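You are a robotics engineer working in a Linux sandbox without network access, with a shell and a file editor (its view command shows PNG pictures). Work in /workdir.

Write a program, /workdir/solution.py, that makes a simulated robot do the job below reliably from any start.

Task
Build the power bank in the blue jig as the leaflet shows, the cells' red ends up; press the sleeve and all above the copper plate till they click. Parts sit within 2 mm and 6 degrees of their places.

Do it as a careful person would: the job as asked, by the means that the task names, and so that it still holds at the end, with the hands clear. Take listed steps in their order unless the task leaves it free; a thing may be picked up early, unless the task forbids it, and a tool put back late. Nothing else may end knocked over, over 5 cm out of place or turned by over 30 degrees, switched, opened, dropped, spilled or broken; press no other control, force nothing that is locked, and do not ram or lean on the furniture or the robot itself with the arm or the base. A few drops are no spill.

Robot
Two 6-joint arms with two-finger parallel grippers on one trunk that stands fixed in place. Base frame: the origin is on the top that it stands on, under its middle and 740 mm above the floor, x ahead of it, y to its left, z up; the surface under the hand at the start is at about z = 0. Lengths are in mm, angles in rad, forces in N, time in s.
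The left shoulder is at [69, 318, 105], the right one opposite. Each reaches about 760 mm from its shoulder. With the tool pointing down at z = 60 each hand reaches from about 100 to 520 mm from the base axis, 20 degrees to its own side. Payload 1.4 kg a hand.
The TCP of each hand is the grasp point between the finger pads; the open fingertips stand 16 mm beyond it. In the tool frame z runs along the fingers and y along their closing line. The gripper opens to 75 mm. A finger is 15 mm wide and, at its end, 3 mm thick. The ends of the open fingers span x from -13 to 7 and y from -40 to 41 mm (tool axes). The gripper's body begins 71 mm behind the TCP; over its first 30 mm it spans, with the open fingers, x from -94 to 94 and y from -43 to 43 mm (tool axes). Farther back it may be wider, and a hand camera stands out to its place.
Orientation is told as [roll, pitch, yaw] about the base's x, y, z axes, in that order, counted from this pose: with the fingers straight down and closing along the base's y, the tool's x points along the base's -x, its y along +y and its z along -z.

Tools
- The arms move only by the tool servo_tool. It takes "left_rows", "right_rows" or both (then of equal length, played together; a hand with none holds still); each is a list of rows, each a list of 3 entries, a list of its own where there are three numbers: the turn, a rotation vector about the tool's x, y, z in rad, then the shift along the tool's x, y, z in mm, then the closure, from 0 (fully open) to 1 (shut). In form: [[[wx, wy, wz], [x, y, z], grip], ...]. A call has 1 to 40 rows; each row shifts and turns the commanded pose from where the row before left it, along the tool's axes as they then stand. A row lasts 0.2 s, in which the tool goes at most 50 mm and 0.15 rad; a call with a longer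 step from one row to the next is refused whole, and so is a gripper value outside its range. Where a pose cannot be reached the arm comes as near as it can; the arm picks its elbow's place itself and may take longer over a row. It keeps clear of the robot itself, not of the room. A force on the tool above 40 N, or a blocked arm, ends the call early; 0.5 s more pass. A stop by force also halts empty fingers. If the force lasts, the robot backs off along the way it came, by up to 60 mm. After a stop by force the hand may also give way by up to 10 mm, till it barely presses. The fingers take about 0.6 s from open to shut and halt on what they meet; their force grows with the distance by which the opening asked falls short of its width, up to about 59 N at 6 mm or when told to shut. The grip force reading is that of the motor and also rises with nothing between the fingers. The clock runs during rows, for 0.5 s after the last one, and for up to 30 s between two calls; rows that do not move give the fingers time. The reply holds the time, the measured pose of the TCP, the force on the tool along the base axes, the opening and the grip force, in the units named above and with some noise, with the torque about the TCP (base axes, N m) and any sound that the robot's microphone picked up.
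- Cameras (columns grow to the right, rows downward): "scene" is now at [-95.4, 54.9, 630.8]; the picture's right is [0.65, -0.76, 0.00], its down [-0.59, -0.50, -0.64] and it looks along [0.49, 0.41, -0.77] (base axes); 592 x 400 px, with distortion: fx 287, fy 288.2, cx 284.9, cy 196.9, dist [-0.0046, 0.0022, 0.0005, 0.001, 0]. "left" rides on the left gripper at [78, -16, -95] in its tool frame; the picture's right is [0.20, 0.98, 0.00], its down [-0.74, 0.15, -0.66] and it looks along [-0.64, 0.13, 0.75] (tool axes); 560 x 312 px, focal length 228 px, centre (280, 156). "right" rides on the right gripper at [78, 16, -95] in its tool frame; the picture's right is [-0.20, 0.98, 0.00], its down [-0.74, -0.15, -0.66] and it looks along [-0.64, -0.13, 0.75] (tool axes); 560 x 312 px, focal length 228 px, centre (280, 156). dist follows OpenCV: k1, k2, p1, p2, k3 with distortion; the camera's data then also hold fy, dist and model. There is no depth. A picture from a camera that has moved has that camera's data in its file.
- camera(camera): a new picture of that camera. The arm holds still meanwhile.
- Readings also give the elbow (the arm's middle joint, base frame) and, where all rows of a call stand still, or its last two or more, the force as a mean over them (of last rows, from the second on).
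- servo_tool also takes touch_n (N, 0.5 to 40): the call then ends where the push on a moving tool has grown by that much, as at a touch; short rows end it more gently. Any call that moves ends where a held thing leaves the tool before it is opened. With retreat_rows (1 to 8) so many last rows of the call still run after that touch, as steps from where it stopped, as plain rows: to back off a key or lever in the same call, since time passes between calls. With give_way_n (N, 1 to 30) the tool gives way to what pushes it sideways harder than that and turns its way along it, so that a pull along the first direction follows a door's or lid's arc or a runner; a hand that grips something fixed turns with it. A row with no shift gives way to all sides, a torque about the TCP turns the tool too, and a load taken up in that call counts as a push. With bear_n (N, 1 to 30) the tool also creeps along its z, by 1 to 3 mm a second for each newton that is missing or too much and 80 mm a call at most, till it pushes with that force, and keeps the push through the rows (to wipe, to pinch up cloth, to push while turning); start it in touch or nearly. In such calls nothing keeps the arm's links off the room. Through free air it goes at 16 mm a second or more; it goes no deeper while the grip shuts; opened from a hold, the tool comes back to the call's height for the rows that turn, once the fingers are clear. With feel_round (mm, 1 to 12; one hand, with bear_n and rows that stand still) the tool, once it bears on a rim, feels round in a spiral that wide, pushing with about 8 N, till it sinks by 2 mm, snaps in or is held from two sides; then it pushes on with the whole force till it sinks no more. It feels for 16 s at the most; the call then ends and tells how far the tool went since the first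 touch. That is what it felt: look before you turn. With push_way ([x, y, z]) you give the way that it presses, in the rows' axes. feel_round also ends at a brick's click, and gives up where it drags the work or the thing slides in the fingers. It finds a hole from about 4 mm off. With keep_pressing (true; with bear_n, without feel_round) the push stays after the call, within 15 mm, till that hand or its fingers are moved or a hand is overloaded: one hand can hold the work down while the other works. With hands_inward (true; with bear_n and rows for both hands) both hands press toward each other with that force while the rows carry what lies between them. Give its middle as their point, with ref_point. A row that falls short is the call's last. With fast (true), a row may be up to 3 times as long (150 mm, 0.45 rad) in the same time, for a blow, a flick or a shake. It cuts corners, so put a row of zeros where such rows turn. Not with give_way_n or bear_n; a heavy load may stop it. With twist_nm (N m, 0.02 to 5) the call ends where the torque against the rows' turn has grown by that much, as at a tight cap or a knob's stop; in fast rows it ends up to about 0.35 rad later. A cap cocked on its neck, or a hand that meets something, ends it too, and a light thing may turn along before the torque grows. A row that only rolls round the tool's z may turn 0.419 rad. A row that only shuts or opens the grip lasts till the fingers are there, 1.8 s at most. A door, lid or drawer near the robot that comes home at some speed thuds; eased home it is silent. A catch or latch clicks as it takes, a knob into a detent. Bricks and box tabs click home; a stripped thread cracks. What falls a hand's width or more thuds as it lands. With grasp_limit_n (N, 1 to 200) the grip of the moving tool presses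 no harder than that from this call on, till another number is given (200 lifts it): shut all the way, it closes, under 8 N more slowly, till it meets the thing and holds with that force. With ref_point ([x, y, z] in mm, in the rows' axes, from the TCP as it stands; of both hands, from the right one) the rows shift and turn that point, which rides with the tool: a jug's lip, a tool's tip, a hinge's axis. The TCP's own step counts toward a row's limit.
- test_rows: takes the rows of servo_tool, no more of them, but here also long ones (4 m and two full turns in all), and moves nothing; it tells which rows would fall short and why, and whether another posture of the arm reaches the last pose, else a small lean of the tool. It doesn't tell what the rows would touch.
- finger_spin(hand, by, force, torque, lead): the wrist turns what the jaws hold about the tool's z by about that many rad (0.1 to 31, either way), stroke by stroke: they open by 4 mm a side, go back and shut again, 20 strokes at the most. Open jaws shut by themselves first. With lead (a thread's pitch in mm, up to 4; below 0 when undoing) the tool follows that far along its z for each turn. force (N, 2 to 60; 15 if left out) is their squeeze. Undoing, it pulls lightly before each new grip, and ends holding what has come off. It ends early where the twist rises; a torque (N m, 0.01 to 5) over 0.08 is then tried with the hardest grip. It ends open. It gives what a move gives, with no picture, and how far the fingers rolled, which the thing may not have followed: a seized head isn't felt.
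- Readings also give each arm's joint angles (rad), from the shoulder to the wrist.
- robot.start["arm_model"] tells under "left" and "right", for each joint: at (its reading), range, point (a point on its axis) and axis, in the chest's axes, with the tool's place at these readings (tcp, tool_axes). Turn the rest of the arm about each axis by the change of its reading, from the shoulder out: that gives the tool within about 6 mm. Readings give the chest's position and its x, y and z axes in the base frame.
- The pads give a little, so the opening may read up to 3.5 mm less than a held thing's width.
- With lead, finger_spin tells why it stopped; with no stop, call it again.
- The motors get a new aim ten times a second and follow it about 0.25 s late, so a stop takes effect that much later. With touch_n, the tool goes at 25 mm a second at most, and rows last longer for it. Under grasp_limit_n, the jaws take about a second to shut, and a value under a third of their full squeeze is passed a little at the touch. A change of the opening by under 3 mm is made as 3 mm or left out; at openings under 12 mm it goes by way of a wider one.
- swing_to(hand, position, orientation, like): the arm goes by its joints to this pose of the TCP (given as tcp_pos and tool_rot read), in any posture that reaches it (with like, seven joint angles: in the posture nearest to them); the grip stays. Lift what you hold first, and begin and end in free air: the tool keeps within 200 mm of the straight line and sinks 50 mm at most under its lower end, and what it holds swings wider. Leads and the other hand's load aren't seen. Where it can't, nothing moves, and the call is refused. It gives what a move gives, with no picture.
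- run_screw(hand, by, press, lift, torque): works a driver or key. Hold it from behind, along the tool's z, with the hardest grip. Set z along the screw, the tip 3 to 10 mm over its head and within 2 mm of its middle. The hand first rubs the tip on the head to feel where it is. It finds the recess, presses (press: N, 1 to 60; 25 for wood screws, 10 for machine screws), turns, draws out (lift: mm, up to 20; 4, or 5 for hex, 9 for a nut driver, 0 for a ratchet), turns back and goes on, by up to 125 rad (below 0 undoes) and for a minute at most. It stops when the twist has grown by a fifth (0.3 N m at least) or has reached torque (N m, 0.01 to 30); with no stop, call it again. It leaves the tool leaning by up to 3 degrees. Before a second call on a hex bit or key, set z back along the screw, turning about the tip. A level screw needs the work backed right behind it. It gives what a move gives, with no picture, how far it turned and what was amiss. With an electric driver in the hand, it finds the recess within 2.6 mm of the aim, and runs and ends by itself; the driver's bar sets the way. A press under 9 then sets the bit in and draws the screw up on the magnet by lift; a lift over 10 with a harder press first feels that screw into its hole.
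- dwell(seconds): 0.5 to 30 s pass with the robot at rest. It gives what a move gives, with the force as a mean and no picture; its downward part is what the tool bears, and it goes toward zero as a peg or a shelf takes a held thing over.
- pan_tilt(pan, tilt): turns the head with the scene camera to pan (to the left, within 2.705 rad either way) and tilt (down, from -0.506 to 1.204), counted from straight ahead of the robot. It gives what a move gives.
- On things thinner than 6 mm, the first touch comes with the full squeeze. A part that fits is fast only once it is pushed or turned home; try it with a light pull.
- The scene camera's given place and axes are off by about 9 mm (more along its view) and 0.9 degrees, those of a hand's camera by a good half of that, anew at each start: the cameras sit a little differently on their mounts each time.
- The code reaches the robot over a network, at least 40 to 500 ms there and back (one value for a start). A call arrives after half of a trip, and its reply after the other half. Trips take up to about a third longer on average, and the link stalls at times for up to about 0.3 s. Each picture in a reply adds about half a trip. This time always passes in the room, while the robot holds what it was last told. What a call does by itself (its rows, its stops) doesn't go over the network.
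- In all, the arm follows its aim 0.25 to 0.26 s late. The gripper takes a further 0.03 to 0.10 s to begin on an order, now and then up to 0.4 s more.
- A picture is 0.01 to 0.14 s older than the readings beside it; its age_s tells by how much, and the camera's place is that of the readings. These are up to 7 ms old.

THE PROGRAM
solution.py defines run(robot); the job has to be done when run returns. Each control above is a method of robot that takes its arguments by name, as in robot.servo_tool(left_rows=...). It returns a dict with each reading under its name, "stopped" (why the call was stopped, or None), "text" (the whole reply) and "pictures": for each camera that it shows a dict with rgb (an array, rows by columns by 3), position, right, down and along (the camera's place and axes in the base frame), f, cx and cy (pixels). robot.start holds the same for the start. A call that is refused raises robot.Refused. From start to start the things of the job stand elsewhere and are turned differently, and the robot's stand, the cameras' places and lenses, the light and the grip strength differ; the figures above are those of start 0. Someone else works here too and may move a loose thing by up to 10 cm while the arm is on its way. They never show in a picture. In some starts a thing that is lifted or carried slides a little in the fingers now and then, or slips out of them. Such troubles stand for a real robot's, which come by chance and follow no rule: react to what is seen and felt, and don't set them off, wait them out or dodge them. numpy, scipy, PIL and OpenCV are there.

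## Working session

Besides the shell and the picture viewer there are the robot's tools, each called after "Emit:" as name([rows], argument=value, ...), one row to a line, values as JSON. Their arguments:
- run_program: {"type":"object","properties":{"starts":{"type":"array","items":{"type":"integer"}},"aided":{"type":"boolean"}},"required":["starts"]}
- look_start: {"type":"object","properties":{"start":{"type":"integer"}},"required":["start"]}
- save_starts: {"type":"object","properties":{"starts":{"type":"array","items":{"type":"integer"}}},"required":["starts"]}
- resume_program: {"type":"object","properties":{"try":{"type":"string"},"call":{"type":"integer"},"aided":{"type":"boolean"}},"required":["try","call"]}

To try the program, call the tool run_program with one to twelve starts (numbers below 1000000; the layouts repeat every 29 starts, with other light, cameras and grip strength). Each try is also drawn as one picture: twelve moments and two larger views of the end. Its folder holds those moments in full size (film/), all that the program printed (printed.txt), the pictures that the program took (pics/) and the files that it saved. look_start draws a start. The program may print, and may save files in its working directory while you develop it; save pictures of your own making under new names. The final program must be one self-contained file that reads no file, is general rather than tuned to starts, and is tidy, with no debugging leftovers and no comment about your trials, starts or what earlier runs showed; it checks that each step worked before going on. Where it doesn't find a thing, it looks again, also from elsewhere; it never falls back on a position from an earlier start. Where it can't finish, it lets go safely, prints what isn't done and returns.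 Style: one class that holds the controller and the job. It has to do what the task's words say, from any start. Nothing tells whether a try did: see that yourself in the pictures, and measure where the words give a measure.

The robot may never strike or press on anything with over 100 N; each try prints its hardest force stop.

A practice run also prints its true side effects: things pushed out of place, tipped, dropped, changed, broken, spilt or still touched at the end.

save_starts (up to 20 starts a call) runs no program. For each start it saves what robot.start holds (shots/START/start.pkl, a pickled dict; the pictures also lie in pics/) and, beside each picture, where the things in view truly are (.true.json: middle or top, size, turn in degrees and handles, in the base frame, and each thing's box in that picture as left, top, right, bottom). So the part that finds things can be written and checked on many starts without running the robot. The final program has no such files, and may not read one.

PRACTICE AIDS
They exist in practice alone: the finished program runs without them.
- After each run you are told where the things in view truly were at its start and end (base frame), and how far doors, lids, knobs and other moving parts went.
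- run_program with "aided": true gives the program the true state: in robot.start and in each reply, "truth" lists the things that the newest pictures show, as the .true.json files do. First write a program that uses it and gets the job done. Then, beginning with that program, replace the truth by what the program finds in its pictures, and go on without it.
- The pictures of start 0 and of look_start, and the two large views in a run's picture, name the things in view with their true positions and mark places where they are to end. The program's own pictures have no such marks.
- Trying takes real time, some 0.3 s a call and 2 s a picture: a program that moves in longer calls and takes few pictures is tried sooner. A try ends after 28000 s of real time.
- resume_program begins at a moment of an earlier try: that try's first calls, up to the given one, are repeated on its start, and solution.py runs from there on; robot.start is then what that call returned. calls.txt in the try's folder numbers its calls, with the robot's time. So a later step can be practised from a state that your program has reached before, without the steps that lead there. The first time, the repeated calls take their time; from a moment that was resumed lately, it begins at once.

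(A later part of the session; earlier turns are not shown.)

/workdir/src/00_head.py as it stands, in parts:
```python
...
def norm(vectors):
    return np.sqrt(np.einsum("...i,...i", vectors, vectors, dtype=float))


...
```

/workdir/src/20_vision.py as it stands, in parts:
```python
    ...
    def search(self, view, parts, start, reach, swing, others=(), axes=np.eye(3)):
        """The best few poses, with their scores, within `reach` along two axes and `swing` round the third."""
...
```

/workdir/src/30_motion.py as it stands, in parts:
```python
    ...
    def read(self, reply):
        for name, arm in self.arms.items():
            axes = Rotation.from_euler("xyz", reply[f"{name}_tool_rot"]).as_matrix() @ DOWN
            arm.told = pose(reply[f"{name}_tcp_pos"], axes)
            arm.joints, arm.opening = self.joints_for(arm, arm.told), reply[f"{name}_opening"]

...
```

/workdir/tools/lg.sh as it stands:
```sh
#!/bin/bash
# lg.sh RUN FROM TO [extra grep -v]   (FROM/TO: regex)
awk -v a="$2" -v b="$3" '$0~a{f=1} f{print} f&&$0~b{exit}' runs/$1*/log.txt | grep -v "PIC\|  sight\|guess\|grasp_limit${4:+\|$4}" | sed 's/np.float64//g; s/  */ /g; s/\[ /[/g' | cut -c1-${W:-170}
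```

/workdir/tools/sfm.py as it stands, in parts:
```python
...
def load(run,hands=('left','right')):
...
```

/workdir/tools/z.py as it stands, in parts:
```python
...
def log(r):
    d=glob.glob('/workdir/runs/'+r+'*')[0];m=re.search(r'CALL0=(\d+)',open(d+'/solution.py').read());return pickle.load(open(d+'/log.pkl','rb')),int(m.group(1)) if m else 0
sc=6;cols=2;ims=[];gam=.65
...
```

View /workdir/view/a.png

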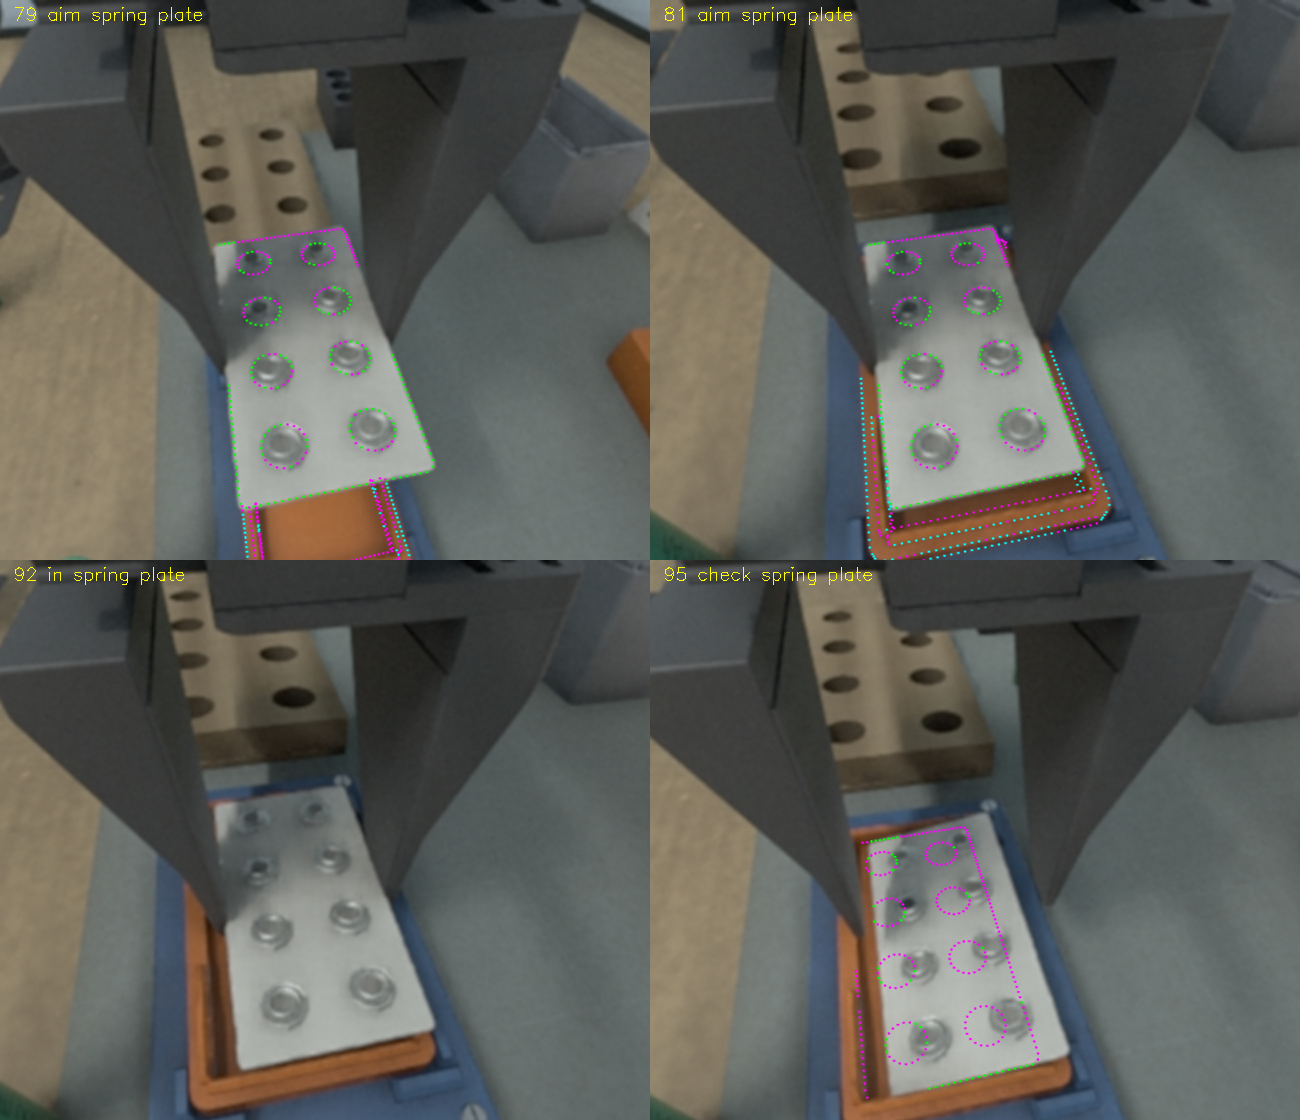

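```bash
cd /workdir; cat dev/vis.py | head -60; for s in 29 32; do tools/lg.sh 018_start$s "PLAN spring" "built spring" "MARK\|spot"; done; cat > /tmp/t.py <<'E'
import pickle,sys
for s in (29,31,32):
    L=pickle.load(open(f'/workdir/runs/018_start{s}/log.pkl','rb'))
    for i,(n,kw,r) in enumerate(L[:125]):
        if n=='camera' and 'truth' in r:
            t=[x for x in r['truth'] if 'spring' in str(x.get('name',''))or 'contact' in str(x.get('name',''))]
            if i>60 and t: print(s,i,t[0])
E
python /tmp/t.py | cut -c1-150 | head -50
```

```text
import sys,pickle,numpy as np,cv2,glob,os,time
exec(''.join(open(f).read() for f in sorted(glob.glob('/workdir/src/[0-9]*.py'))))
np.set_printoptions(precision=2,suppress=True,linewidth=170)
I4=np.eye(4)
VERB=[0]
def _say(self,*a):
    if VERB[0]: print(*[round(float(x),2) if isinstance(x,(float,np.floating)) else x for x in a])
PowerBank.say=_say;PowerBank.show=lambda *a:None;PowerBank.mark=lambda s,t:None
def rundir(run): return glob.glob(f'/workdir/runs/{run}*')[0]
def getlog(run): return pickle.load(open(rundir(run)+'/log.pkl','rb'))
def V(run=None,state=None):
    st=getlog(run)[0][2] if run else pickle.load(open('/workdir/shots/11/start.pkl','rb'))
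    if len(st.get('pictures') or {})<3: st=pickle.load(open('/workdir/shots/11/start.pkl','rb'))
    v=PowerBank(Record(start=st))
    if state:
        fs=sorted(glob.glob(rundir(run)+'/state_*.pkl'),key=lambda f:int(f.split('_')[-1][:-4]))
        v.__dict__.update(pickle.load(open(fs[-1] if state=='last' else rundir(run)+f'/state_{state}.pkl','rb')))
    return v
def loadviews(v,run,scene=False,only=None):
    L=getlog(run);last=L[0][2];out=[];k=0
    for n,kw,r in L:
        if 'clock' in r: last=r
        if n=='camera':
            k+=1
            if only and k not in only: continue
            for h,p in r['pictures'].items():
                if h=='scene' and not scene: continue
                w=v.view_of(h,p);w.name=f'{run[:3]}/{k}';w.k=k;w.truth=r.get('truth')
                if h!='scene':
                    arm=v.arms[h];w.joints=v.joints_for(arm,w.told@inverse(arm.mount));w.opening=last[h+'_opening'];v.place_view(w)
                out.append(w)
    return out
def overlay(v,view,fits,sc=3,pad=25,box=None,gam=.75,title='',dots=True,full=False):
    px=np.vstack(([] if full else [f.seen.pixels for f in fits if f.count]) or [np.array([[0,0],[599,399]])])
    lo=np.maximum(px.min(0)-pad,0).astype(int);hi=np.minimum(px.max(0)+pad,view.free.shape[::-1]).astype(int)
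    if box: sc=min(box[0]/(hi[0]-lo[0]),box[1]/(hi[1]-lo[1]))
    im=(255*np.clip(view.image[lo[1]:hi[1],lo[0]:hi[0]]/235,0,1)**gam).astype(np.uint8)[...,::-1]
    im=cv2.resize(im,None,fx=sc,fy=sc,interpolation=cv2.INTER_CUBIC)
    for f in fits:
        if not f.count or not dots: continue
        for p,w in zip(f.seen.pixels,f.pull):
            cv2.circle(im,tuple(np.rint(((p-lo+.5)*sc-.5)*16).astype(int)),14 if sc>1.6 else 6,(0,255,0) if w>.25 else (255,0,255),-1,cv2.LINE_AA,4)
    if view.camera!='scene': im=im[::-1,::-1].copy()
    cv2.putText(im,title,(3,12),0,.42,(0,255,255))
    return im
def tile(ims,cols,out='/workdir/view/a.png'):
    w=max(i.shape[1] for i in ims);h=max(i.shape[0] for i in ims)
    M=np.zeros((h*((len(ims)+cols-1)//cols),w*cols,3),np.uint8)
    for k,i in enumerate(ims): M[k//cols*h:k//cols*h+i.shape[0],k%cols*w:k%cols*w+i.shape[1]]=i
    cv2.imwrite(out,M)
def upgrade(v):
    for h,a in v.arms.items():
        if len(a.errors)==16: a.errors=np.r_[a.errors[:10],0,0,0,a.errors[10:]];a.slot=ERRORS*(h=='right')
    for s in v.sightings:
        for x in s.seen: x.trust=1
    v.calibrate(1);v.calibrate(1);v.calibrate(6);return v
PLAN spring plate left 6.63 [271.84 269.36 17.1 ] [0. 0. -1.] 62
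 at grasp [-0.41 -0.89 -0.53] [-0.14 0.04 0.04 -0.07 -0.09 -0.06]
 load spring plate 0.63 0.35 277 [0.49 0.01 -0.27 -0.24 0.38 -0.5 ] wide 0.35 [0.54 0.01 -0.28 -0.14 0.37 -0.68]
 stack 0.47 507 [0.06 -0.07 0.13 0.42 0.73 0.53] 0.46 294 [-0.01 0. -0.08 -0.02 0.78 0.1 ]
 load spring plate 0.65 0.37 277 [0.46 0.07 -0.31 -0.23 0.37 -0.51] wide 0.37 [0.55 -0.11 -0.29 -0.05 0.31 -0.96]
 stack 0.56 515 [0.14 -0.03 -0.1 0.28 0.75 0.96] 0.58 270 [-0. 0.01 0.14 -0.05 -0.15 0.25]
 rub 1 [-0.01 0.86 -1.52 -0.77]
 rub 3.5 [-0.39 1.07 -1.08 -0.92]
 rub 5.5 [-0.45 1.15 -1.46 -0.8 ]
 rub 7 [-0.55 1.61 -1.43 -0.49]
 rub 8 [-0.38 1.54 -1.23 -0.55]
 rub 6 [-0.67 1.62 -1.23 -0.5 ]
 rub 4 [-0.4 1.05 -1.18 -0.94]
 rub 2 [-0.12 0.57 -0.93 -1.09]
 rub 0 [-0.29 0.68 -1.01 -1.06]
 down 5.0 [-0.07 -0.24 0.1 -0.16 -0.35 6.8 ]
 stack 0.56 1007 [0.17 -0.03 -0.34 0.01 -0.08 0.52] 0.56 670 [0.01 0. -0.02 0.05 -0.06 0.08]
 check 0.59 0.46 304 [0.07 -0.34 0.26 0.17 -0.37 1.31]
 check 0.45 0.33 300 [3.79 -0.47 -0.92 0.8 -0.19 3.36]
PLAN spring plate right 5.82 [192.08 -190.61 16.69] [0. 0. -1.] 62
 at grasp [-0.05 0.02 0.07] [-0.13 -0.01 0.16 -0.26 -0.15 -0.47]
 load spring plate 0.69 0.52 279 [0.16 -0.05 0. 1.11 0.41 -0.74] wide 0.52 [0.15 0.08 0.02 1.28 0.46 -1.02]
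 stack 0.55 426 [0.1 0.02 0.1 -0.14 1.18 0.32] 0.56 261 [0. -0. 0.07 0.22 0.35 -0.01]
 load spring plate 0.69 0.52 279 [0.12 -0.04 -0.01 1.1 0.41 -0.72] wide 0.53 [0.13 0.1 0.01 1.26 0.45 -1. ]
 stack 0.53 491 [0.22 0.01 0.04 0.44 1.48 1.43] 0.59 238 [-0.01 -0.01 -0.17 0.28 0.01 0.19]
 rub 1 [0.02 0.45 -0.74 -1.43]
 rub 3.5 [-0.21 1.19 -1.22 -1.13]
 rub 5.5 [-0.21 1.59 -1.89 -1. ]
 rub 7 [-0.2 1.87 -2.45 -0.92]
 rub 8 [-0.2 2.06 -2.62 -0.87]
 rub 6 [-0.09 1.49 -2.27 -1.14]
 rub 4 [-0.32 1.21 -1.71 -1.21]
 rub 2 [-0.21 0.63 -1.15 -1.08]
 rub 0 [-0.21 0.25 -0.75 -1.06]
 down 4.0 [0.11 0.02 -0.21 0.14 -0.47 6.65]
 stack 0.58 831 [0.15 -0.06 -0.21 1.31 1.55 0.92] 0.63 546 [-0. 0. -0. 0.07 0.06 0.08]
 check 0.63 0.53 280 [-0.26 0.49 0.07 -0.17 0.58 0.65]
 check 0.51 0.41 277 [3.55 2.28 1.14 -0.59 -0.47 3.22]
29 61 {'name': 'spring plate', 'centre': [271.0, 270.0, 18.0], 'size': [89.0, 45.0, 5.0], 'yaw': -92.0, 'tilt': 0, 'foot_top_z': [16.0, 21.0]}
29 63 {'name': 'spring plate', 'centre': [271.0, 270.0, 18.0], 'size': [89.0, 45.0, 5.0], 'yaw': -92.0, 'tilt': 0, 'foot_top_z': [16.0, 21.0]}
29 65 {'name': 'spring plate', 'centre': [271.0, 270.0, 18.0], 'size': [89.0, 45.0, 5.0], 'yaw': -92.0, 'tilt': 0, 'foot_top_z': [16.0, 21.0]}
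29 69 {'name': 'spring plate', 'centre': [271.0, 270.0, 18.0], 'size': [89.0, 45.0, 5.0], 'yaw': -92.0, 'tilt': 0, 'foot_top_z': [16.0, 21.0]}
29 71 {'name': 'spring plate', 'centre': [271.0, 270.0, 18.0], 'size': [89.0, 45.0, 5.0], 'yaw': -92.0, 'tilt': 0, 'foot_top_z': [16.0, 21.0]}
29 77 {'name': 'spring plate', 'centre': [271.0, 270.0, 18.0], 'size': [89.0, 45.0, 5.0], 'yaw': -92.0, 'tilt': 0, 'foot_top_z': [16.0, 21.0]}
29 79 {'name': 'spring plate', 'centre': [271.0, 270.0, 18.0], 'size': [89.0, 45.0, 5.0], 'yaw': -92.0, 'tilt': 0, 'foot_top_z': [16.0, 21.0]}
29 82 {'name': 'spring plate', 'centre': [271.0, 270.0, 18.0], 'size': [89.0, 45.0, 5.0], 'yaw': -92.0, 'tilt': 0, 'foot_top_z': [16.0, 21.0]}
29 85 {'name': 'spring plate', 'centre': [271.0, 270.0, 18.0], 'size': [89.0, 45.0, 5.0], 'yaw': -92.0, 'tilt': 0, 'foot_top_z': [16.0, 21.0]}
29 89 {'name': 'spring plate', 'centre': [271.0, 270.0, 18.0], 'size': [89.0, 45.0, 5.0], 'yaw': -92.0, 'tilt': 0, 'foot_top_z': [16.0, 21.0]}
29 91 {'name': 'spring plate', 'centre': [271.0, 270.0, 18.0], 'size': [89.0, 45.0, 5.0], 'yaw': -92.0, 'tilt': 0, 'foot_top_z': [16.0, 21.0]}
29 97 {'name': 'spring plate', 'centre': [259.0, 411.0, 87.0], 'size': [89.0, 45.0, 5.0], 'yaw': 90.0, 'tilt': 1, 'foot_top_z': [84.0, 90.0]}
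29 99 {'name': 'spring plate', 'centre': [261.0, 412.0, 30.0], 'size': [89.0, 45.0, 5.0], 'yaw': 90.0, 'tilt': 1, 'foot_top_z': [27.0, 33.0]}
29 110 {'name': 'spring plate', 'centre': [261.0, 410.0, 24.0], 'size': [89.0, 45.0, 5.0], 'yaw': 90.0, 'tilt': 1, 'foot_top_z': [21.0, 27.0]}
29 113 {'name': 'spring plate', 'centre': [260.0, 410.0, 17.0], 'size': [89.0, 45.0, 5.0], 'yaw': 90.0, 'tilt': 0, 'foot_top_z': [15.0, 20.0]}
29 116 {'name': 'spring plate', 'centre': [260.0, 410.0, 17.0], 'size': [89.0, 45.0, 5.0], 'yaw': 90.0, 'tilt': 0, 'foot_top_z': [15.0, 20.0]}
29 118 {'name': 'spring plate', 'centre': [260.0, 410.0, 17.0], 'size': [89.0, 45.0, 5.0], 'yaw': 90.0, 'tilt': 0, 'foot_top_z': [15.0, 20.0]}
29 124 {'name': 'spring plate', 'centre': [260.0, 410.0, 17.0], 'size': [89.0, 45.0, 5.0], 'yaw': 90.0, 'tilt': 0, 'foot_top_z': [15.0, 20.0]}
31 61 {'name': 'spring plate', 'centre': [242.0, -183.0, 18.0], 'size': [89.0, 45.0, 5.0], 'yaw': -84.0, 'tilt': 0, 'foot_top_z': [16.0, 21.0]}
31 64 {'name': 'spring plate', 'centre': [242.0, -183.0, 18.0], 'size': [89.0, 45.0, 5.0], 'yaw': -84.0, 'tilt': 0, 'foot_top_z': [16.0, 21.0]}
31 67 {'name': 'spring plate', 'centre': [242.0, -183.0, 18.0], 'size': [89.0, 45.0, 5.0], 'yaw': -84.0, 'tilt': 0, 'foot_top_z': [16.0, 21.0]}
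31 71 {'name': 'spring plate', 'centre': [242.0, -183.0, 18.0], 'size': [89.0, 45.0, 5.0], 'yaw': -84.0, 'tilt': 0, 'foot_top_z': [16.0, 21.0]}
31 73 {'name': 'spring plate', 'centre': [242.0, -183.0, 18.0], 'size': [89.0, 45.0, 5.0], 'yaw': -84.0, 'tilt': 0, 'foot_top_z': [16.0, 21.0]}
31 79 {'name': 'spring plate', 'centre': [260.0, 11.0, 94.0], 'size': [89.0, 45.0, 5.0], 'yaw': -90.0, 'tilt': 2, 'foot_top_z': [90.0, 97.0]}
31 81 {'name': 'spring plate', 'centre': [260.0, 13.0, 27.0], 'size': [89.0, 45.0, 5.0], 'yaw': -89.0, 'tilt': 2, 'foot_top_z': [24.0, 31.0]}
31 92 {'name': 'spring plate', 'centre': [265.0, 10.0, 24.0], 'size': [89.0, 45.0, 5.0], 'yaw': -90.0, 'tilt': 2, 'foot_top_z': [21.0, 27.0]}
31 95 {'name': 'spring plate', 'centre': [265.0, 10.0, 21.0], 'size': [89.0, 45.0, 5.0], 'yaw': -90.0, 'tilt': 10, 'foot_top_z': [15.0, 28.0]}
31 99 {'name': 'spring plate', 'centre': [265.0, 10.0, 21.0], 'size': [89.0, 45.0, 5.0], 'yaw': -90.0, 'tilt': 10, 'foot_top_z': [15.0, 28.0]}
31 101 {'name': 'spring plate', 'centre': [265.0, 10.0, 21.0], 'size': [89.0, 45.0, 5.0], 'yaw': -90.0, 'tilt': 10, 'foot_top_z': [15.0, 28.0]}
31 108 {'name': 'spring plate', 'centre': [265.0, 10.0, 21.0], 'size': [89.0, 45.0, 5.0], 'yaw': -90.0, 'tilt': 10, 'foot_top_z': [15.0, 28.0]}
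31 110 {'name': 'spring plate', 'centre': [265.0, 10.0, 21.0], 'size': [89.0, 45.0, 5.0], 'yaw': -90.0, 'tilt': 10, 'foot_top_z': [15.0, 28.0]}
31 113 {'name': 'spring plate', 'centre': [265.0, 10.0, 21.0], 'size': [89.0, 45.0, 5.0], 'yaw': -90.0, 'tilt': 10, 'foot_top_z': [15.0, 28.0]}
31 115 {'name': 'spring plate', 'centre': [265.0, 10.0, 21.0], 'size': [89.0, 45.0, 5.0], 'yaw': -90.0, 'tilt': 10, 'foot_top_z': [15.0, 28.0]}
31 117 {'name': 'spring plate', 'centre': [265.0, 10.0, 21.0], 'size': [89.0, 45.0, 5.0], 'yaw': -90.0, 'tilt': 10, 'foot_top_z': [15.0, 28.0]}
31 120 {'name': 'spring plate', 'centre': [265.0, 10.0, 21.0], 'size': [89.0, 45.0, 5.0], 'yaw': -90.0, 'tilt': 10, 'foot_top_z': [15.0, 28.0]}
31 122 {'name': 'spring plate', 'centre': [265.0, 10.0, 21.0], 'size': [89.0, 45.0, 5.0], 'yaw': -90.0, 'tilt': 10, 'foot_top_z': [15.0, 28.0]}
32 62 {'name': 'spring plate', 'centre': [191.0, -189.0, 18.0], 'size': [89.0, 45.0, 5.0], 'yaw': -88.0, 'tilt': 0, 'foot_top_z': [16.0, 21.0]}
32 64 {'name': 'spring plate', 'centre': [191.0, -189.0, 18.0], 'size': [89.0, 45.0, 5.0], 'yaw': -88.0, 'tilt': 0, 'foot_top_z': [16.0, 21.0]}
32 66 {'name': 'spring plate', 'centre': [191.0, -189.0, 18.0], 'size': [89.0, 45.0, 5.0], 'yaw': -88.0, 'tilt': 0, 'foot_top_z': [16.0, 21.0]}
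32 69 {'name': 'spring plate', 'centre': [191.0, -189.0, 18.0], 'size': [89.0, 45.0, 5.0], 'yaw': -88.0, 'tilt': 0, 'foot_top_z': [16.0, 21.0]}
32 71 {'name': 'spring plate', 'centre': [191.0, -189.0, 18.0], 'size': [89.0, 45.0, 5.0], 'yaw': -88.0, 'tilt': 0, 'foot_top_z': [16.0, 21.0]}
32 73 {'name': 'spring plate', 'centre': [191.0, -189.0, 18.0], 'size': [89.0, 45.0, 5.0], 'yaw': -88.0, 'tilt': 0, 'foot_top_z': [16.0, 21.0]}
32 75 {'name': 'spring plate', 'centre': [191.0, -189.0, 18.0], 'size': [89.0, 45.0, 5.0], 'yaw': -88.0, 'tilt': 0, 'foot_top_z': [16.0, 21.0]}
32 77 {'name': 'spring plate', 'centre': [191.0, -189.0, 18.0], 'size': [89.0, 45.0, 5.0], 'yaw': -88.0, 'tilt': 0, 'foot_top_z': [16.0, 21.0]}
32 80 {'name': 'spring plate', 'centre': [191.0, -189.0, 18.0], 'size': [89.0, 45.0, 5.0], 'yaw': -88.0, 'tilt': 0, 'foot_top_z': [16.0, 21.0]}
32 82 {'name': 'spring plate', 'centre': [191.0, -189.0, 18.0], 'size': [89.0, 45.0, 5.0], 'yaw': -88.0, 'tilt': 0, 'foot_top_z': [16.0, 21.0]}
32 85 {'name': 'spring plate', 'centre': [191.0, -189.0, 18.0], 'size': [89.0, 45.0, 5.0], 'yaw': -88.0, 'tilt': 0, 'foot_top_z': [16.0, 21.0]}
32 87 {'name': 'spring plate', 'centre': [191.0, -189.0, 18.0], 'size': [89.0, 45.0, 5.0], 'yaw': -88.0, 'tilt': 0, 'foot_top_z': [16.0, 21.0]}
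32 90 {'name': 'spring plate', 'centre': [191.0, -189.0, 18.0], 'size': [89.0, 45.0, 5.0], 'yaw': -88.0, 'tilt': 0, 'foot_top_z': [16.0, 21.0]}
32 93 {'name': 'spring plate', 'centre': [191.0, -189.0, 18.0], 'size': [89.0, 45.0, 5.0], 'yaw': -88.0, 'tilt': 0, 'foot_top_z': [16.0, 21.0]}
```

```bash
cd /workdir; cat > tools/aimtruth.py <<'E'
"""truth of the held/seated part at each shown picture"""
import pickle,sys,glob,re,numpy as np
for run in sys.argv[1:]:
    d=glob.glob('/workdir/runs/'+run+'*')[0];L=pickle.load(open(d+'/log.pkl','rb'));txt=open(d+'/log.txt').read()
    jig=[t for t in L[0][2]['truth'] if 'jig' in t['name']] if 'truth' in L[0][2] else []
    for r in L:
        for t in r[2].get('truth') or []:
            if 'jig' in t['name']: jig=[t]
    J=np.array(jig[0]['centre'][:2]);out=[]
    for n,kind,name in re.findall(r'== MARK (\d+) (aimed|built) ([a-z ]+) cpu',txt):
        i=int(n)-int(re.search(r'#(\d+)',txt).group(1))*0
        while L[i][0]!='camera': i-=1
        ts=[t for t in L[i][2]['truth'] if name.split()[-1] in t['name'] and name.split()[0] in t['name'] and (name!='cell' or 'frame' not in t['name'] and 'rack' not in t['name']) and np.linalg.norm(t['centre'][:2]-J)<45]
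        if ts:
            t=max(ts,key=lambda t:t['centre'][2]);out.append('%s %s d%s z%s t%s y%s'%(kind[0],name,(t['centre'][:2]-J).astype(int).tolist(),[int(z) for z in t['foot_top_z']],t['tilt'],t.get('yaw')))
    print(run,jig[0].get('yaw'),' | '.join(out))
E
python tools/aimtruth.py 018_start29 018_start32
```

```text
Traceback (most recent call last):
  File "/workdir/tools/aimtruth.py", line 9, in <module>
    J=np.array(jig[0]['centre'][:2]);out=[]
               ~~~^^^
IndexError: list index out of range
```

```bash
cd /workdir; python - <<'E'
import pickle
L=pickle.load(open('/workdir/runs/018_start29/log.pkl','rb'))
names={}
for n,kw,r in L:
    for t in r.get('truth') or []: names[t['name']]=t
for k,v in names.items(): print(str(v)[:170])
E
```

```text
{'name': 'bottom cap', 'centre': [260.0, 410.0, 17.0], 'size': [100.0, 56.0, 10.0], 'yaw': -90.0, 'tilt': 0, 'foot_top_z': [12.0, 22.0]}
{'name': 'spring plate', 'centre': [260.0, 410.0, 17.0], 'size': [89.0, 45.0, 5.0], 'yaw': 90.0, 'tilt': 0, 'foot_top_z': [15.0, 19.0]}
{'name': 'cell frame', 'centre': [261.0, 411.0, 54.0], 'size': [89.0, 45.0, 75.0], 'yaw': -90.0, 'tilt': 0, 'foot_top_z': [16.0, 91.0]}
{'name': 'round cell', 'centre': [271.0, 443.0, 52.0], 'size': [18.0, 18.0, 65.0], 'yaw': -55.0, 'tilt': 0, 'foot_top_z': [19.0, 84.0]}
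{'name': 'copper contact plate', 'centre': [261.0, 411.0, 90.0], 'size': [89.0, 45.0, 10.0], 'yaw': 90.0, 'tilt': 0, 'foot_top_z': [84.0, 95.0]}
{'name': 'outer sleeve', 'centre': [261.0, 411.0, 53.0], 'size': [100.0, 56.0, 65.0], 'yaw': -90.0, 'tilt': 0, 'foot_top_z': [20.0, 85.0]}
{'name': 'charging board', 'centre': [261.0, 411.0, 97.0], 'size': [80.0, 40.0, 10.0], 'yaw': -90.0, 'tilt': 0, 'foot_top_z': [92.0, 102.0]}
{'name': 'charge indicator', 'centre': [159.0, 454.0, 6.0], 'size': [20.0, 20.0, 12.0], 'yaw': 107.0, 'tilt': 0, 'foot_top_z': [0.0, 12.0]}
{'name': 'torch module', 'centre': [491.0, 117.0, 6.0], 'size': [13.0, 13.0, 12.0], 'yaw': -108.0, 'tilt': 0, 'foot_top_z': [0.0, 12.0]}
{'name': 'button cap', 'centre': [155.0, 313.0, 5.0], 'size': [10.0, 10.0, 14.0], 'yaw': 61.0, 'tilt': 90, 'foot_top_z': [-2.0, 12.0]}
{'name': 'top cap', 'centre': [454.0, 402.0, 13.0], 'size': [100.0, 56.0, 25.0], 'yaw': -85.0, 'tilt': 0, 'foot_top_z': [0.0, 25.0]}
{'name': 'port cover', 'centre': [423.0, 170.0, 20.0], 'size': [13.0, 35.0, 8.0], 'yaw': -92.0, 'tilt': 0, 'foot_top_z': [16.0, 24.0]}
{'name': 'front housing', 'centre': [240.0, -5.0, 20.0], 'size': [112.0, 48.0, 7.0], 'yaw': -90.0, 'tilt': 0, 'foot_top_z': [16.0, 23.0]}
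{'name': 'rubber keymat', 'centre': [318.0, 32.0, 18.0], 'size': [40.0, 36.0, 3.0], 'yaw': -90.0, 'tilt': 0, 'foot_top_z': [16.0, 19.0]}
{'name': 'circuit parts rest', 'centre': [348.0, 232.0, 8.0], 'size': [180.0, 220.0, 16.0], 'yaw': -92.0, 'tilt': 0, 'foot_top_z': [0.0, 16.0]}
{'name': 'housing parts rest', 'centre': [320.0, -5.0, 8.0], 'size': [150.0, 220.0, 16.0], 'yaw': -90.0, 'tilt': 0, 'foot_top_z': [0.0, 16.0]}
{'name': 'display module', 'centre': [318.0, -44.0, 18.0], 'size': [41.0, 34.0, 3.0], 'yaw': -90.0, 'tilt': 0, 'foot_top_z': [16.0, 19.0]}
{'name': 'cell holder', 'centre': [260.0, 595.0, 10.0], 'size': [180.0, 88.0, 20.0], 'yaw': -90.0, 'tilt': 0, 'foot_top_z': [0.0, 20.0]}
```

```bash
cd /workdir; sed -i "s/'jig' in t\['name'\]/'bottom cap' in t['name']/g" tools/aimtruth.py; python tools/aimtruth.py 018_start29 018_start32 | sed 's/, /,/g'; python - <<'E'
import pickle
L=pickle.load(open('/workdir/runs/018_start31/log.pkl','rb'))
last=None
for i,(n,kw,r) in enumerate(L[:125]):
    if i<99: continue
    t=[x for x in r.get('truth') or [] if x['name']=='cell frame']
    if i<111: print(i,n,len(kw.get('left_rows',[])),r.get('clock'),r.get('left_tcp_pos'),r.get('left_opening'),r.get('stopped'),r.get('heard'),t and (t[0]['centre'],t[0]['tilt'],t[0].get('yaw')))
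print(L[106][2]['text'][:600])
E
```

```text
018_start29 -90.0 a bottom cap d[1,0] z[18,31] t1 y-91.0 | b bottom cap d[0,0] z[12,23] t0 y-90.0 | a spring plate d[1,2] z[27,33] t1 y90.0 | b spring plate d[0,0] z[15,20] t0 y90.0 | a cell frame d[0,2] z[27,103] t0 y-90.0 | b cell frame d[-1,0] z[17,92] t0 y-90.0 | a cell d[12,32] z[61,126] t1 y-53.0 | b cell d[12,31] z[20,85] t0 y-53.0 | a cell d[-11,31] z[59,125] t1 y-90.0 | b cell d[-10,32] z[20,85] t0 y-89.0 | a cell d[11,10] z[58,123] t0 y68.0 | b cell d[-10,32] z[19,85] t0 y-89.0 | a cell d[-10,10] z[58,124] t1 y39.0 | b cell d[-10,10] z[19,85] t0 y35.0 | a cell d[13,-11] z[60,125] t1 y8.0 | b cell d[-10,10] z[19,84] t0 y35.0 | a cell d[-10,-12] z[60,125] t1 y-74.0 | b cell d[-11,-11] z[19,84] t0 y-74.0 | a cell d[9,-32] z[63,128] t1 y-105.0 | b cell d[-11,-11] z[19,84] t0 y-74.0 | a cell d[-12,-36] z[58,123] t1 y-8.0 | b cell d[-10,-31] z[19,84] t0 y-11.0 | a sleeve d[0,1] z[28,94] t0 y-90.0 | a sleeve d[3,3] z[30,96] t0 y-90.0 | a sleeve d[3,3] z[29,95] t1 y-90.0 | b sleeve d[4,4] z[22,88] t1 y-91.0 | a copper plate d[2,3] z[94,105] t0 y90.0 | b copper plate d[0,-1] z[84,95] t0 y90.0 | a board d[1,3] z[98,109] t0 y-90.0 | a board d[3,0] z[100,111] t0 y-90.0 | a board d[3,0] z[100,110] t0 y-89.0 | b board d[1,1] z[92,102] t0 y-90.0
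018_start32 -90.0 a bottom cap d[0,0] z[20,32] t1 y-90.0 | b bottom cap d[0,0] z[12,23] t0 y-90.0 | a spring plate d[0,2] z[26,31] t0 y-90.0 | b spring plate d[0,1] z[15,20] t0 y-90.0 | a cell frame d[-1,2] z[24,100] t1 y90.0 | b cell frame d[1,0] z[17,92] t0 y90.0 | a cell d[12,30] z[58,123] t1 y180.0 | b cell d[12,31] z[20,85] t0 y180.0 | a cell d[-9,33] z[60,125] t0 y-105.0 | b cell d[-9,32] z[20,85] t0 y-105.0 | a cell d[10,13] z[59,124] t2 y-15.0 | b cell d[-9,32] z[19,85] t0 y-105.0 | a cell d[-11,11] z[60,125] t0 y168.0 | b cell d[-11,32] z[19,84] t0 y-104.0 | a cell d[9,-10] z[58,123] t1 y-27.0 | b cell d[-11,32] z[19,84] t0 y-104.0 | a cell d[-10,-12] z[53,119] t2 y-75.0 | b cell d[-10,32] z[19,84] t0 y-103.0 | a cell d[9,-34] z[54,120] t1 y-39.0 | b cell d[-10,32] z[19,84] t0 y-103.0 | a cell d[-10,-34] z[60,125] t1 y71.0 | b cell d[-10,32] z[19,84] t0 y-103.0 | a sleeve d[-2,-1] z[26,92] t1 y89.0 | a sleeve d[4,0] z[28,96] t2 y90.0 | a sleeve d[4,-1] z[30,97] t1 y90.0 | b sleeve d[4,-3] z[22,87] t0 y91.0 | a copper plate d[0,0] z[93,105] t1 y-90.0 | b copper plate d[0,0] z[84,95] t0 y-90.0 | a board d[1,-1] z[98,108] t0 y-90.0 | a board d[0,-1] z[100,110] t0 y-90.0 | a board d[0,0] z[99,109] t0 y-90.0 | b board d[1,0] z[92,102] t0 y-90.0
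99 camera 0 None None None None None ([357.0, 307.0, 38.0], 0, 88.0)
100 servo_tool 5 215.6 [358.9, 307.0, 57.8] 62.9 None None ([357.0, 307.0, 38.0], 0, 88.0)
101 camera 0 None None None None None ([357.0, 307.0, 38.0], 0, 88.0)
102 servo_tool 2 216.7 [358.3, 305.7, 44.5] 62.9 None None ([357.0, 307.0, 38.0], 0, 88.0)
103 servo_tool 3 217.8 [358.7, 306.0, 36.0] 62.9 None None ([357.0, 307.0, 38.0], 0, 88.0)
104 servo_tool 1 219.3 [358.2, 305.4, 34.2] 44.8 None None ([358.0, 307.0, 38.0], 0, 87.0)
105 servo_tool 10 222.1 [360.3, 305.3, 116.7] 0.0 stopped in row 10 (left hand): the held thing left the tool; the commanded pose is now the measured one None ([305.0, 308.0, 23.0], 90, 98.0)
106 servo_tool 18 226.6 [309.3, 318.0, 102.1] 0.0 None None ([305.0, 308.0, 23.0], 90, 98.0)
107 swing_to 0 227.3 [309.0, 318.1, 102.5] 0.0 None None ([305.0, 308.0, 23.0], 90, 98.0)
108 camera 0 None None None None None ([305.0, 308.0, 23.0], 90, 98.0)
109 servo_tool 15 232.7 [404.5, 326.8, 102.8] 0.0 None None ([305.0, 308.0, 23.0], 90, 98.0)
110 camera 0 None None None None None ([305.0, 308.0, 23.0], 90, 98.0)
clock: 226.6
left_tcp_pos: [309.3, 318.0, 102.1]
left_tool_rot: [0.122, 0.209, -0.122]
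left_force: [2.8, -0.1, 2.8]
left_moment: [-0.05, 0.08, 0.02]
left_opening: 0.0
left_gripper_force: 43.5
left_joint angles: [0.037, 0.264, 0.0, 1.679, 1.398, 1.71, -0.086]
left_elbow: [149.0, 297.1, 360.0]
right_tcp_pos: [267.0, -300.1, 462.9]
right_tool_rot: [0.003, -1.248, -0.004]
right_force: [-0.1, 0.2, 0.2]
right_moment: [-0.03, -0.01, 0.02]
right_opening: 52.2
right_gripper_force: 0.1
right_joint angles: [-0.003, -0.442, 0.0, 1.028, 1.306, 1.569, 0.0]
right_elbow: [-32.9, -299.8, 343.9]
left joints all
```

```bash
cd /workdir; cat > tools/tr.py <<'E'
"""tr.py RUN a b name...: truth of things along calls (only when changed)"""
import pickle,sys,glob,re
d=glob.glob('/workdir/runs/'+sys.argv[1]+'*')[0];L=pickle.load(open(d+'/log.pkl','rb'));a,b=int(sys.argv[2]),int(sys.argv[3]);last=None
m=re.search(r'CALL0=(\d+)',open(d+'/log.txt').read()[:200]);c0=int(m.group(1)) if m else 0
for i,(n,kw,r) in enumerate(L):
    if not a<=i+c0<=b: continue
    s=' | '.join('%s %s z%s t%s y%s'%(t['name'].split()[-1],[int(x) for x in t['centre'][:2]],[int(x) for x in t['foot_top_z']],t['tilt'],t.get('yaw')) for k in sys.argv[4:] for t in r.get('truth') or [] if k in t['name']).replace(', ',',').replace('.0','')
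    if s!=last: print(i+c0,n[:5],len(kw.get('left_rows',kw.get('right_rows',[]))),s,r.get('heard') or '')
    last=s
E
python tools/tr.py 018_start29 284 350 "bottom cap" frame sleeve | head -50
```

```text
284 servo 7 cap [260,410] z[12,22] t0 y-90 | frame [260,411] z[16,91] t0 y-90 | sleeve [261,411] z[29,94] t0 y-90 
285 camer 0 cap [260,410] z[12,22] t0 y-90 | frame [260,411] z[16,91] t0 y-90 | sleeve [260,411] z[28,94] t0 y-90 
286 servo 4 cap [260,410] z[12,23] t0 y-90 | frame [260,411] z[16,91] t0 y-90 | sleeve [262,412] z[22,88] t1 y-91 
287 servo 8 cap [260,410] z[12,23] t0 y-90 | frame [260,411] z[16,91] t0 y-90 | sleeve [262,412] z[22,88] t0 y-91 
288 servo 8 cap [260,410] z[12,22] t0 y-90 | frame [261,411] z[16,91] t0 y-90 | sleeve [264,412] z[22,88] t1 y-91 
289 servo 8 cap [260,410] z[12,22] t0 y-90 | frame [261,411] z[16,92] t0 y-90 | sleeve [264,412] z[22,88] t1 y-91 
290 servo 8 cap [260,410] z[12,22] t0 y-90 | frame [261,411] z[16,92] t1 y-90 | sleeve [264,412] z[22,88] t1 y-91 
291 servo 8 cap [260,410] z[12,22] t0 y-90 | frame [261,411] z[16,91] t0 y-90 | sleeve [264,413] z[22,88] t1 y-91 
292 servo 8 cap [260,410] z[12,22] t0 y-90 | frame [261,411] z[16,91] t0 y-90 | sleeve [264,413] z[22,88] t0 y-91 
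293 servo 8 cap [260,410] z[12,22] t0 y-90 | frame [261,411] z[16,91] t0 y-90 | sleeve [264,413] z[22,88] t1 y-91 
294 servo 8 cap [260,410] z[12,22] t0 y-90 | frame [261,411] z[16,91] t0 y-90 | sleeve [264,413] z[22,89] t1 y-91 
296 servo 3 cap [260,410] z[12,22] t0 y-90 | frame [261,411] z[16,91] t0 y-90 | sleeve [264,413] z[22,88] t1 y-91 
297 servo 3 cap [260,410] z[12,22] t0 y-90 | frame [261,411] z[16,91] t0 y-90 | sleeve [264,413] z[22,88] t0 y-91 
303 servo 4 cap [260,410] z[12,22] t0 y-90 | frame [261,411] z[16,91] t0 y-90 | sleeve [263,413] z[30,96] t0 y-90 
305 servo 4 cap [260,410] z[12,23] t0 y-90 | frame [261,411] z[16,91] t0 y-90 | sleeve [262,413] z[22,88] t1 y-90 
306 servo 8 cap [260,410] z[12,22] t0 y-90 | frame [261,411] z[16,91] t0 y-90 | sleeve [263,412] z[22,88] t0 y-91 
307 servo 8 cap [260,410] z[12,22] t0 y-90 | frame [261,411] z[16,92] t0 y-90 | sleeve [264,413] z[22,88] t0 y-91 
308 servo 8 cap [260,410] z[12,22] t0 y-90 | frame [261,411] z[16,91] t0 y-90 | sleeve [264,413] z[22,88] t0 y-91 
309 servo 8 cap [260,410] z[12,22] t0 y-90 | frame [261,411] z[16,92] t1 y-91 | sleeve [264,412] z[22,88] t1 y-91 
310 servo 8 cap [260,410] z[12,22] t0 y-90 | frame [261,411] z[16,92] t0 y-91 | sleeve [264,414] z[22,88] t0 y-91 
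311 servo 8 cap [260,410] z[12,23] t0 y-90 | frame [261,411] z[16,91] t0 y-90 | sleeve [263,413] z[22,88] t0 y-91 
312 servo 8 cap [260,410] z[12,22] t0 y-90 | frame [260,411] z[16,91] t0 y-90 | sleeve [264,413] z[22,88] t0 y-91 
313 servo 8 cap [260,410] z[12,22] t0 y-90 | frame [260,411] z[16,91] t0 y-90 | sleeve [263,413] z[22,88] t1 y-91 
314 servo 10 cap [260,410] z[12,22] t0 y-90 | frame [261,411] z[16,91] t0 y-90 | sleeve [263,414] z[22,88] t1 y-90 
316 servo 3 cap [260,410] z[12,22] t0 y-90 | frame [261,411] z[16,91] t0 y-90 | sleeve [263,413] z[22,88] t1 y-91 
320 servo 3 cap [260,410] z[12,22] t0 y-90 | frame [261,411] z[16,91] t0 y-90 | sleeve [263,414] z[22,88] t1 y-91 
322 servo 4 cap [260,410] z[12,22] t0 y-90 | frame [261,411] z[16,91] t0 y-90 | sleeve [263,413] z[29,95] t1 y-90 
324 servo 4 cap [260,410] z[12,23] t0 y-90 | frame [261,411] z[16,91] t0 y-90 | sleeve [263,412] z[22,88] t1 y-90 
325 servo 8 cap [260,410] z[12,23] t0 y-90 | frame [261,411] z[16,91] t0 y-90 | sleeve [263,412] z[22,88] t0 y-91 
326 servo 8 cap [260,410] z[12,22] t0 y-90 | frame [261,411] z[16,92] t0 y-90 | sleeve [264,412] z[22,88] t1 y-91 
327 servo 8 cap [260,410] z[12,22] t0 y-90 | frame [261,411] z[16,91] t0 y-90 | sleeve [263,411] z[21,88] t1 y-91 
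328 servo 8 cap [260,410] z[12,22] t0 y-90 | frame [261,411] z[16,92] t1 y-90 | sleeve [264,411] z[21,88] t1 y-91 
329 servo 8 cap [260,410] z[12,22] t0 y-90 | frame [261,411] z[16,92] t1 y-91 | sleeve [264,413] z[22,88] t1 y-91 
330 servo 8 cap [260,410] z[12,22] t0 y-90 | frame [261,410] z[16,91] t0 y-90 | sleeve [264,413] z[22,88] t0 y-91 
332 servo 8 cap [260,410] z[12,22] t0 y-90 | frame [261,410] z[16,91] t0 y-90 | sleeve [263,413] z[22,88] t1 y-91 
337 servo 3 cap [260,410] z[12,22] t0 y-90 | frame [261,410] z[16,91] t0 y-90 | sleeve [263,413] z[22,88] t0 y-91 
338 servo 3 cap [260,410] z[12,22] t0 y-90 | frame [260,410] z[16,91] t0 y-90 | sleeve [263,413] z[22,88] t1 y-91 
339 servo 3 cap [260,410] z[12,22] t0 y-90 | frame [261,410] z[16,91] t0 y-90 | sleeve [263,413] z[22,88] t0 y-91 
342 servo 1 cap [260,410] z[12,22] t0 y-90 | frame [261,410] z[16,91] t0 y-90 | sleeve [264,414] z[22,88] t1 y-91 
```

```bash
cd /workdir; W=150 tools/lg.sh 018_start29 "built board" "MARK.*end" "explore\|NEW\|rival" | head -60; ls runs/018_start29/show | tail -32 | tr '\n' ' '
```

```text
== MARK 439 built board cpu 76 wall 1078
SHIFT button [121.81 160.02 6.59] ('left', (9.935282632379746), array([149.39, 531.69, 0.87]), (0.984807753012208), array([0.77, 0. , -0.64]))
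 spot button 0.65 1.0 [-0.13 -0.5 -0.04 -1.12 -0.55 -0.12]
 spot button 0.81 1.0 [-0.44 -2.16 -0.48 -1.02 -1.1 -0.41]
 at grasp [-1.48 1.21 6.68] [-0.42 0.59 -0.54 -0.08 0.17 0.02]
SHIFT button [121.97 159.79 6.48] ('right', (15.605056496279675), array([165. , 231.53, 0.87]), (0.984807753012208), array([0.77, 0. , -0.64]))
 spot button 0.78 1.0 [0.38 0.91 0.6 0.51 0.38 -0.31]
 spot button 0.0 1.0 [0.07 0.11 -0.03 0.29 -0.08 -0.02]
SHIFT button [58.91 121.57 5.44] ('left', (11.343348096112665), array([149.39, 531.69, 0.87]), (0.984807753012208), array([0.77, 0. , -0.64]))
 spot button 0.65 1.0 [-0.38 -1.04 0.05 -0.8 -0.14 -0.14]
 spot button 0.71 1.0 [0.66 1.44 0.21 -0.03 0.02 -0.26]
 at grasp [-0.25 -0.04 7.18] [-0.44 0.56 -0.25 -0.18 0.15 -0.23]
SHIFT button [58.91 121.42 5.4 ] ('left', (10.38286283289431), array([149.39, 531.69, 0.87]), (0.984807753012208), array([0.77, 0. , -0.64]))
 spot button 0.7 1.0 [0.3 1.07 0.13 0.01 0.02 -0.31]
 spot button 0.77 1.0 [0.65 0.44 -0.09 -0.22 -0.24 -0.41]
 at grasp [-1.23 -0.89 10.11] [-0.97 0.59 0.09 -0.55 0.22 -0.31]
SHIFT button [58.97 121.32 5.43] ('left', (11.888041310360695), array([165. , 306.53, 0.87]), (0.984807753012208), array([-0.77, 0. , -0.64]))
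 spot button 0.61 1.0 [-0.66 -0.34 0.14 0.85 0.05 0.47]
 spot button 0.56 1.0 [0.67 1.75 0.4 0.96 0.05 2.28]
 at grasp [-0.04 -0.42 0.41] [-0.63 0.2 -0.15 -0.41 0.15 -0.54]
 load button 0.67 0.31 7 [0.05 0.3 0.06 -0.26 0.53 -0.12] wide 0.96 [-0.03 12.55 -0.03 0.42 0.73 1.68]
 SLID
 put [2.49 12.34 -0.1 1.72 -0.14 84.07]
SHIFT button [72.09 119.06 5. ] ('left', (11.95753693003342), array([165. , 306.53, 0.87]), (0.984807753012208), array([-0.77, 0. , -0.64]))
 spot button 0.4 1.0 [0.22 4.3 0.03 0.24 -0.02 -0.27]
 spot button 0.66 1.0 [0.07 2.81 0.24 0.22 -0.33 1.78]
 at grasp [-0.37 -0.99 2.8 ] [-0.67 0.2 0.35 -0.98 0.12 -0.75]
 load button 0.52 0.24 7 [0.08 2.67 0.16 -2.85 0.34 -0.98] wide 0.89 [-0.09 11.39 -0.04 -0.39 0.77 -2.68]
 SLID
 put [2.55 11.03 -0.02 -0.3 1. 88.94]
 #506 l n=1 {} pos [44.2, 110.0, 106.5] F [-0.3, -0.8, 1.0] op 26.5 {'heard': 'thud'}
SHIFT button [69.32 118.93 5. ] ('left', (13.227137591800542), array([167.07, 306.55, 1.71]), (0.9396926207859084), array([-0.84, 0. , -0.54]))
 spot button 0.37 1.0 [-0.16 0.28 0.02 -0.31 -0.47 -0.04]
 spot button 0.63 1.0 [-1.33 3.21 0.29 0.98 -0.01 1.59]
 at grasp [0.23 0.23 2.53] [-0.53 0.15 0.48 -0.97 0.26 -0.21]
 load button 0.65 0.3 7 [-0.01 1.17 0.06 -3.29 0.55 -1.44] wide 0.62 [-0.03 18.67 -0.01 -1.74 0.69 -0.07]
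 SLID
 #521 l n=11 {} pos [166.8, 306.9, 71.4] F [-1.3, -0.6, 1.3] op 8.4 {'left hand out of reach, approached as far as the arm can': "row 8 (row 8: the ar
 #522 l n=4 {} pos [166.8, 307.0, 71.4] F [0.0, -0.3, 1.4] op 8.4 {'left hand out of reach, approached as far as the arm can': "row 1 (row 1: the arm 
 put [0.1 -0.24 -0.3 1.03 0.93 49.71]
 #524 l n=6 {} pos [167.8, 307.4, 124.3] F [0.7, -0.7, -0.5] op 16.6 {'left hand out of reach, approached as far as the arm can': 'row 3 (row 3: joint
PLAN button left 3.25 [167.38 307.93 0. ] [0. 0. -1.] 27
 #526 l n=7 {} pos [167.5, 307.7, 125.1] F [0.7, 0.9, -1.3] op 26.5 {'left hand out of reach, approached as far as the arm can': 'row 1 (row 1: joint 
 spot button 0.71 1.0 [10.48 13.06 4.27 -1.03 0.74 0.28]
SHIFT button [162.56 308.77 4.3 ] ('left', (9.897796417658494), array([149.39, 531.69, 0.87]), (0.984807753012208), array([0.84, 0. , -0.54]))
 #529 l n=9 {} pos [167.6, 307.6, 124.3] F [-1.7, 0.0, -0.2] op 26.5 {'left hand out of reach, approached as far as the arm can': 'row 1 (row 1: joint
 spot button 0.79 1.0 [2.19 3.19 0. -0.35 0.33 -2.73]
 spot button 0.79 1.0 [1.64 2.81 -0.24 0.63 0.06 -5.17]
 #533 l n=2 {} pos [176.5, 303.8, 52.5] F [-4.3, 0.7, -0.4] op 26.5 {'left hand out of reach, approached as far as the arm can': "row 2 (row 2: the ar
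 #534 l n=3 {} pos [176.3, 303.3, 52.5] F [-0.9, -0.4, 0.7] op 26.5 {'left hand out of reach, approached as far as the arm can': "row 1 (row 1: the ar
 at grasp [16.16 -7.12 38.07] [1.59 2.2 3.47 -3.78 1.02 1.35]
SHIFT button [162.77 308.88 3.24] ('left', (16.030556341893433), array([149.39, 531.69, 0.87]), (0.984807753012208), array([0.84, 0. , -0.54]))
 #538 l n=6 {} pos [168.8, 311.8, 141.4] F [1.3, 1.6, 1.2] op 26.5 {'left hand out of reach, approached as far as the arm can': 'row 3 (row 3: joint 4
 spot button 0.79 1.0 [1.49 2.26 -0.21 -0.17 -0.35 -2.09]
 spot button 0.81 1.0 [1.27 2.88 0.18 0.51 -0.19 -3.77]
 #542 l n=2 {} pos [188.0, 302.8, 68.8] F [-1.0, -0.5, 1.5] op 26.5 {'left hand out of reach, approached as far as the arm can': "row 2 (row 2: the ar
 #543 l n=3 {} pos [187.9, 302.8, 68.9] F [-0.4, -0.6, 1.4] op 26.5 {'left hand out of reach, approached as far as the arm can': "row 1 (row 1: the ar
 at grasp [26.67 -7.41 53.59] [1.59 4.39 5.67 -5.98 0.92 1.64]
 #546 l n=12 {} pos [215.2, 311.1, 400.0] F [-2.5, 1.6, 2.0] op 26.5 {'left hand out of reach, approached as far as the arm can': 'row 9 (row 9: joint
== MARK 546 end cpu 144 wall 1319
372.png 378.png 380.png 397.png 399.png 416.png 418.png 435.png 436.png 439.png 442.png 444.png 452.png 454.png 464.png 466.png 473.png 475.png 482.png 484.png 490.png 494.png 496.png 505.png 509.png 511.png 520.png 527.png 530.png 532.png 539.png 541.png 
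```

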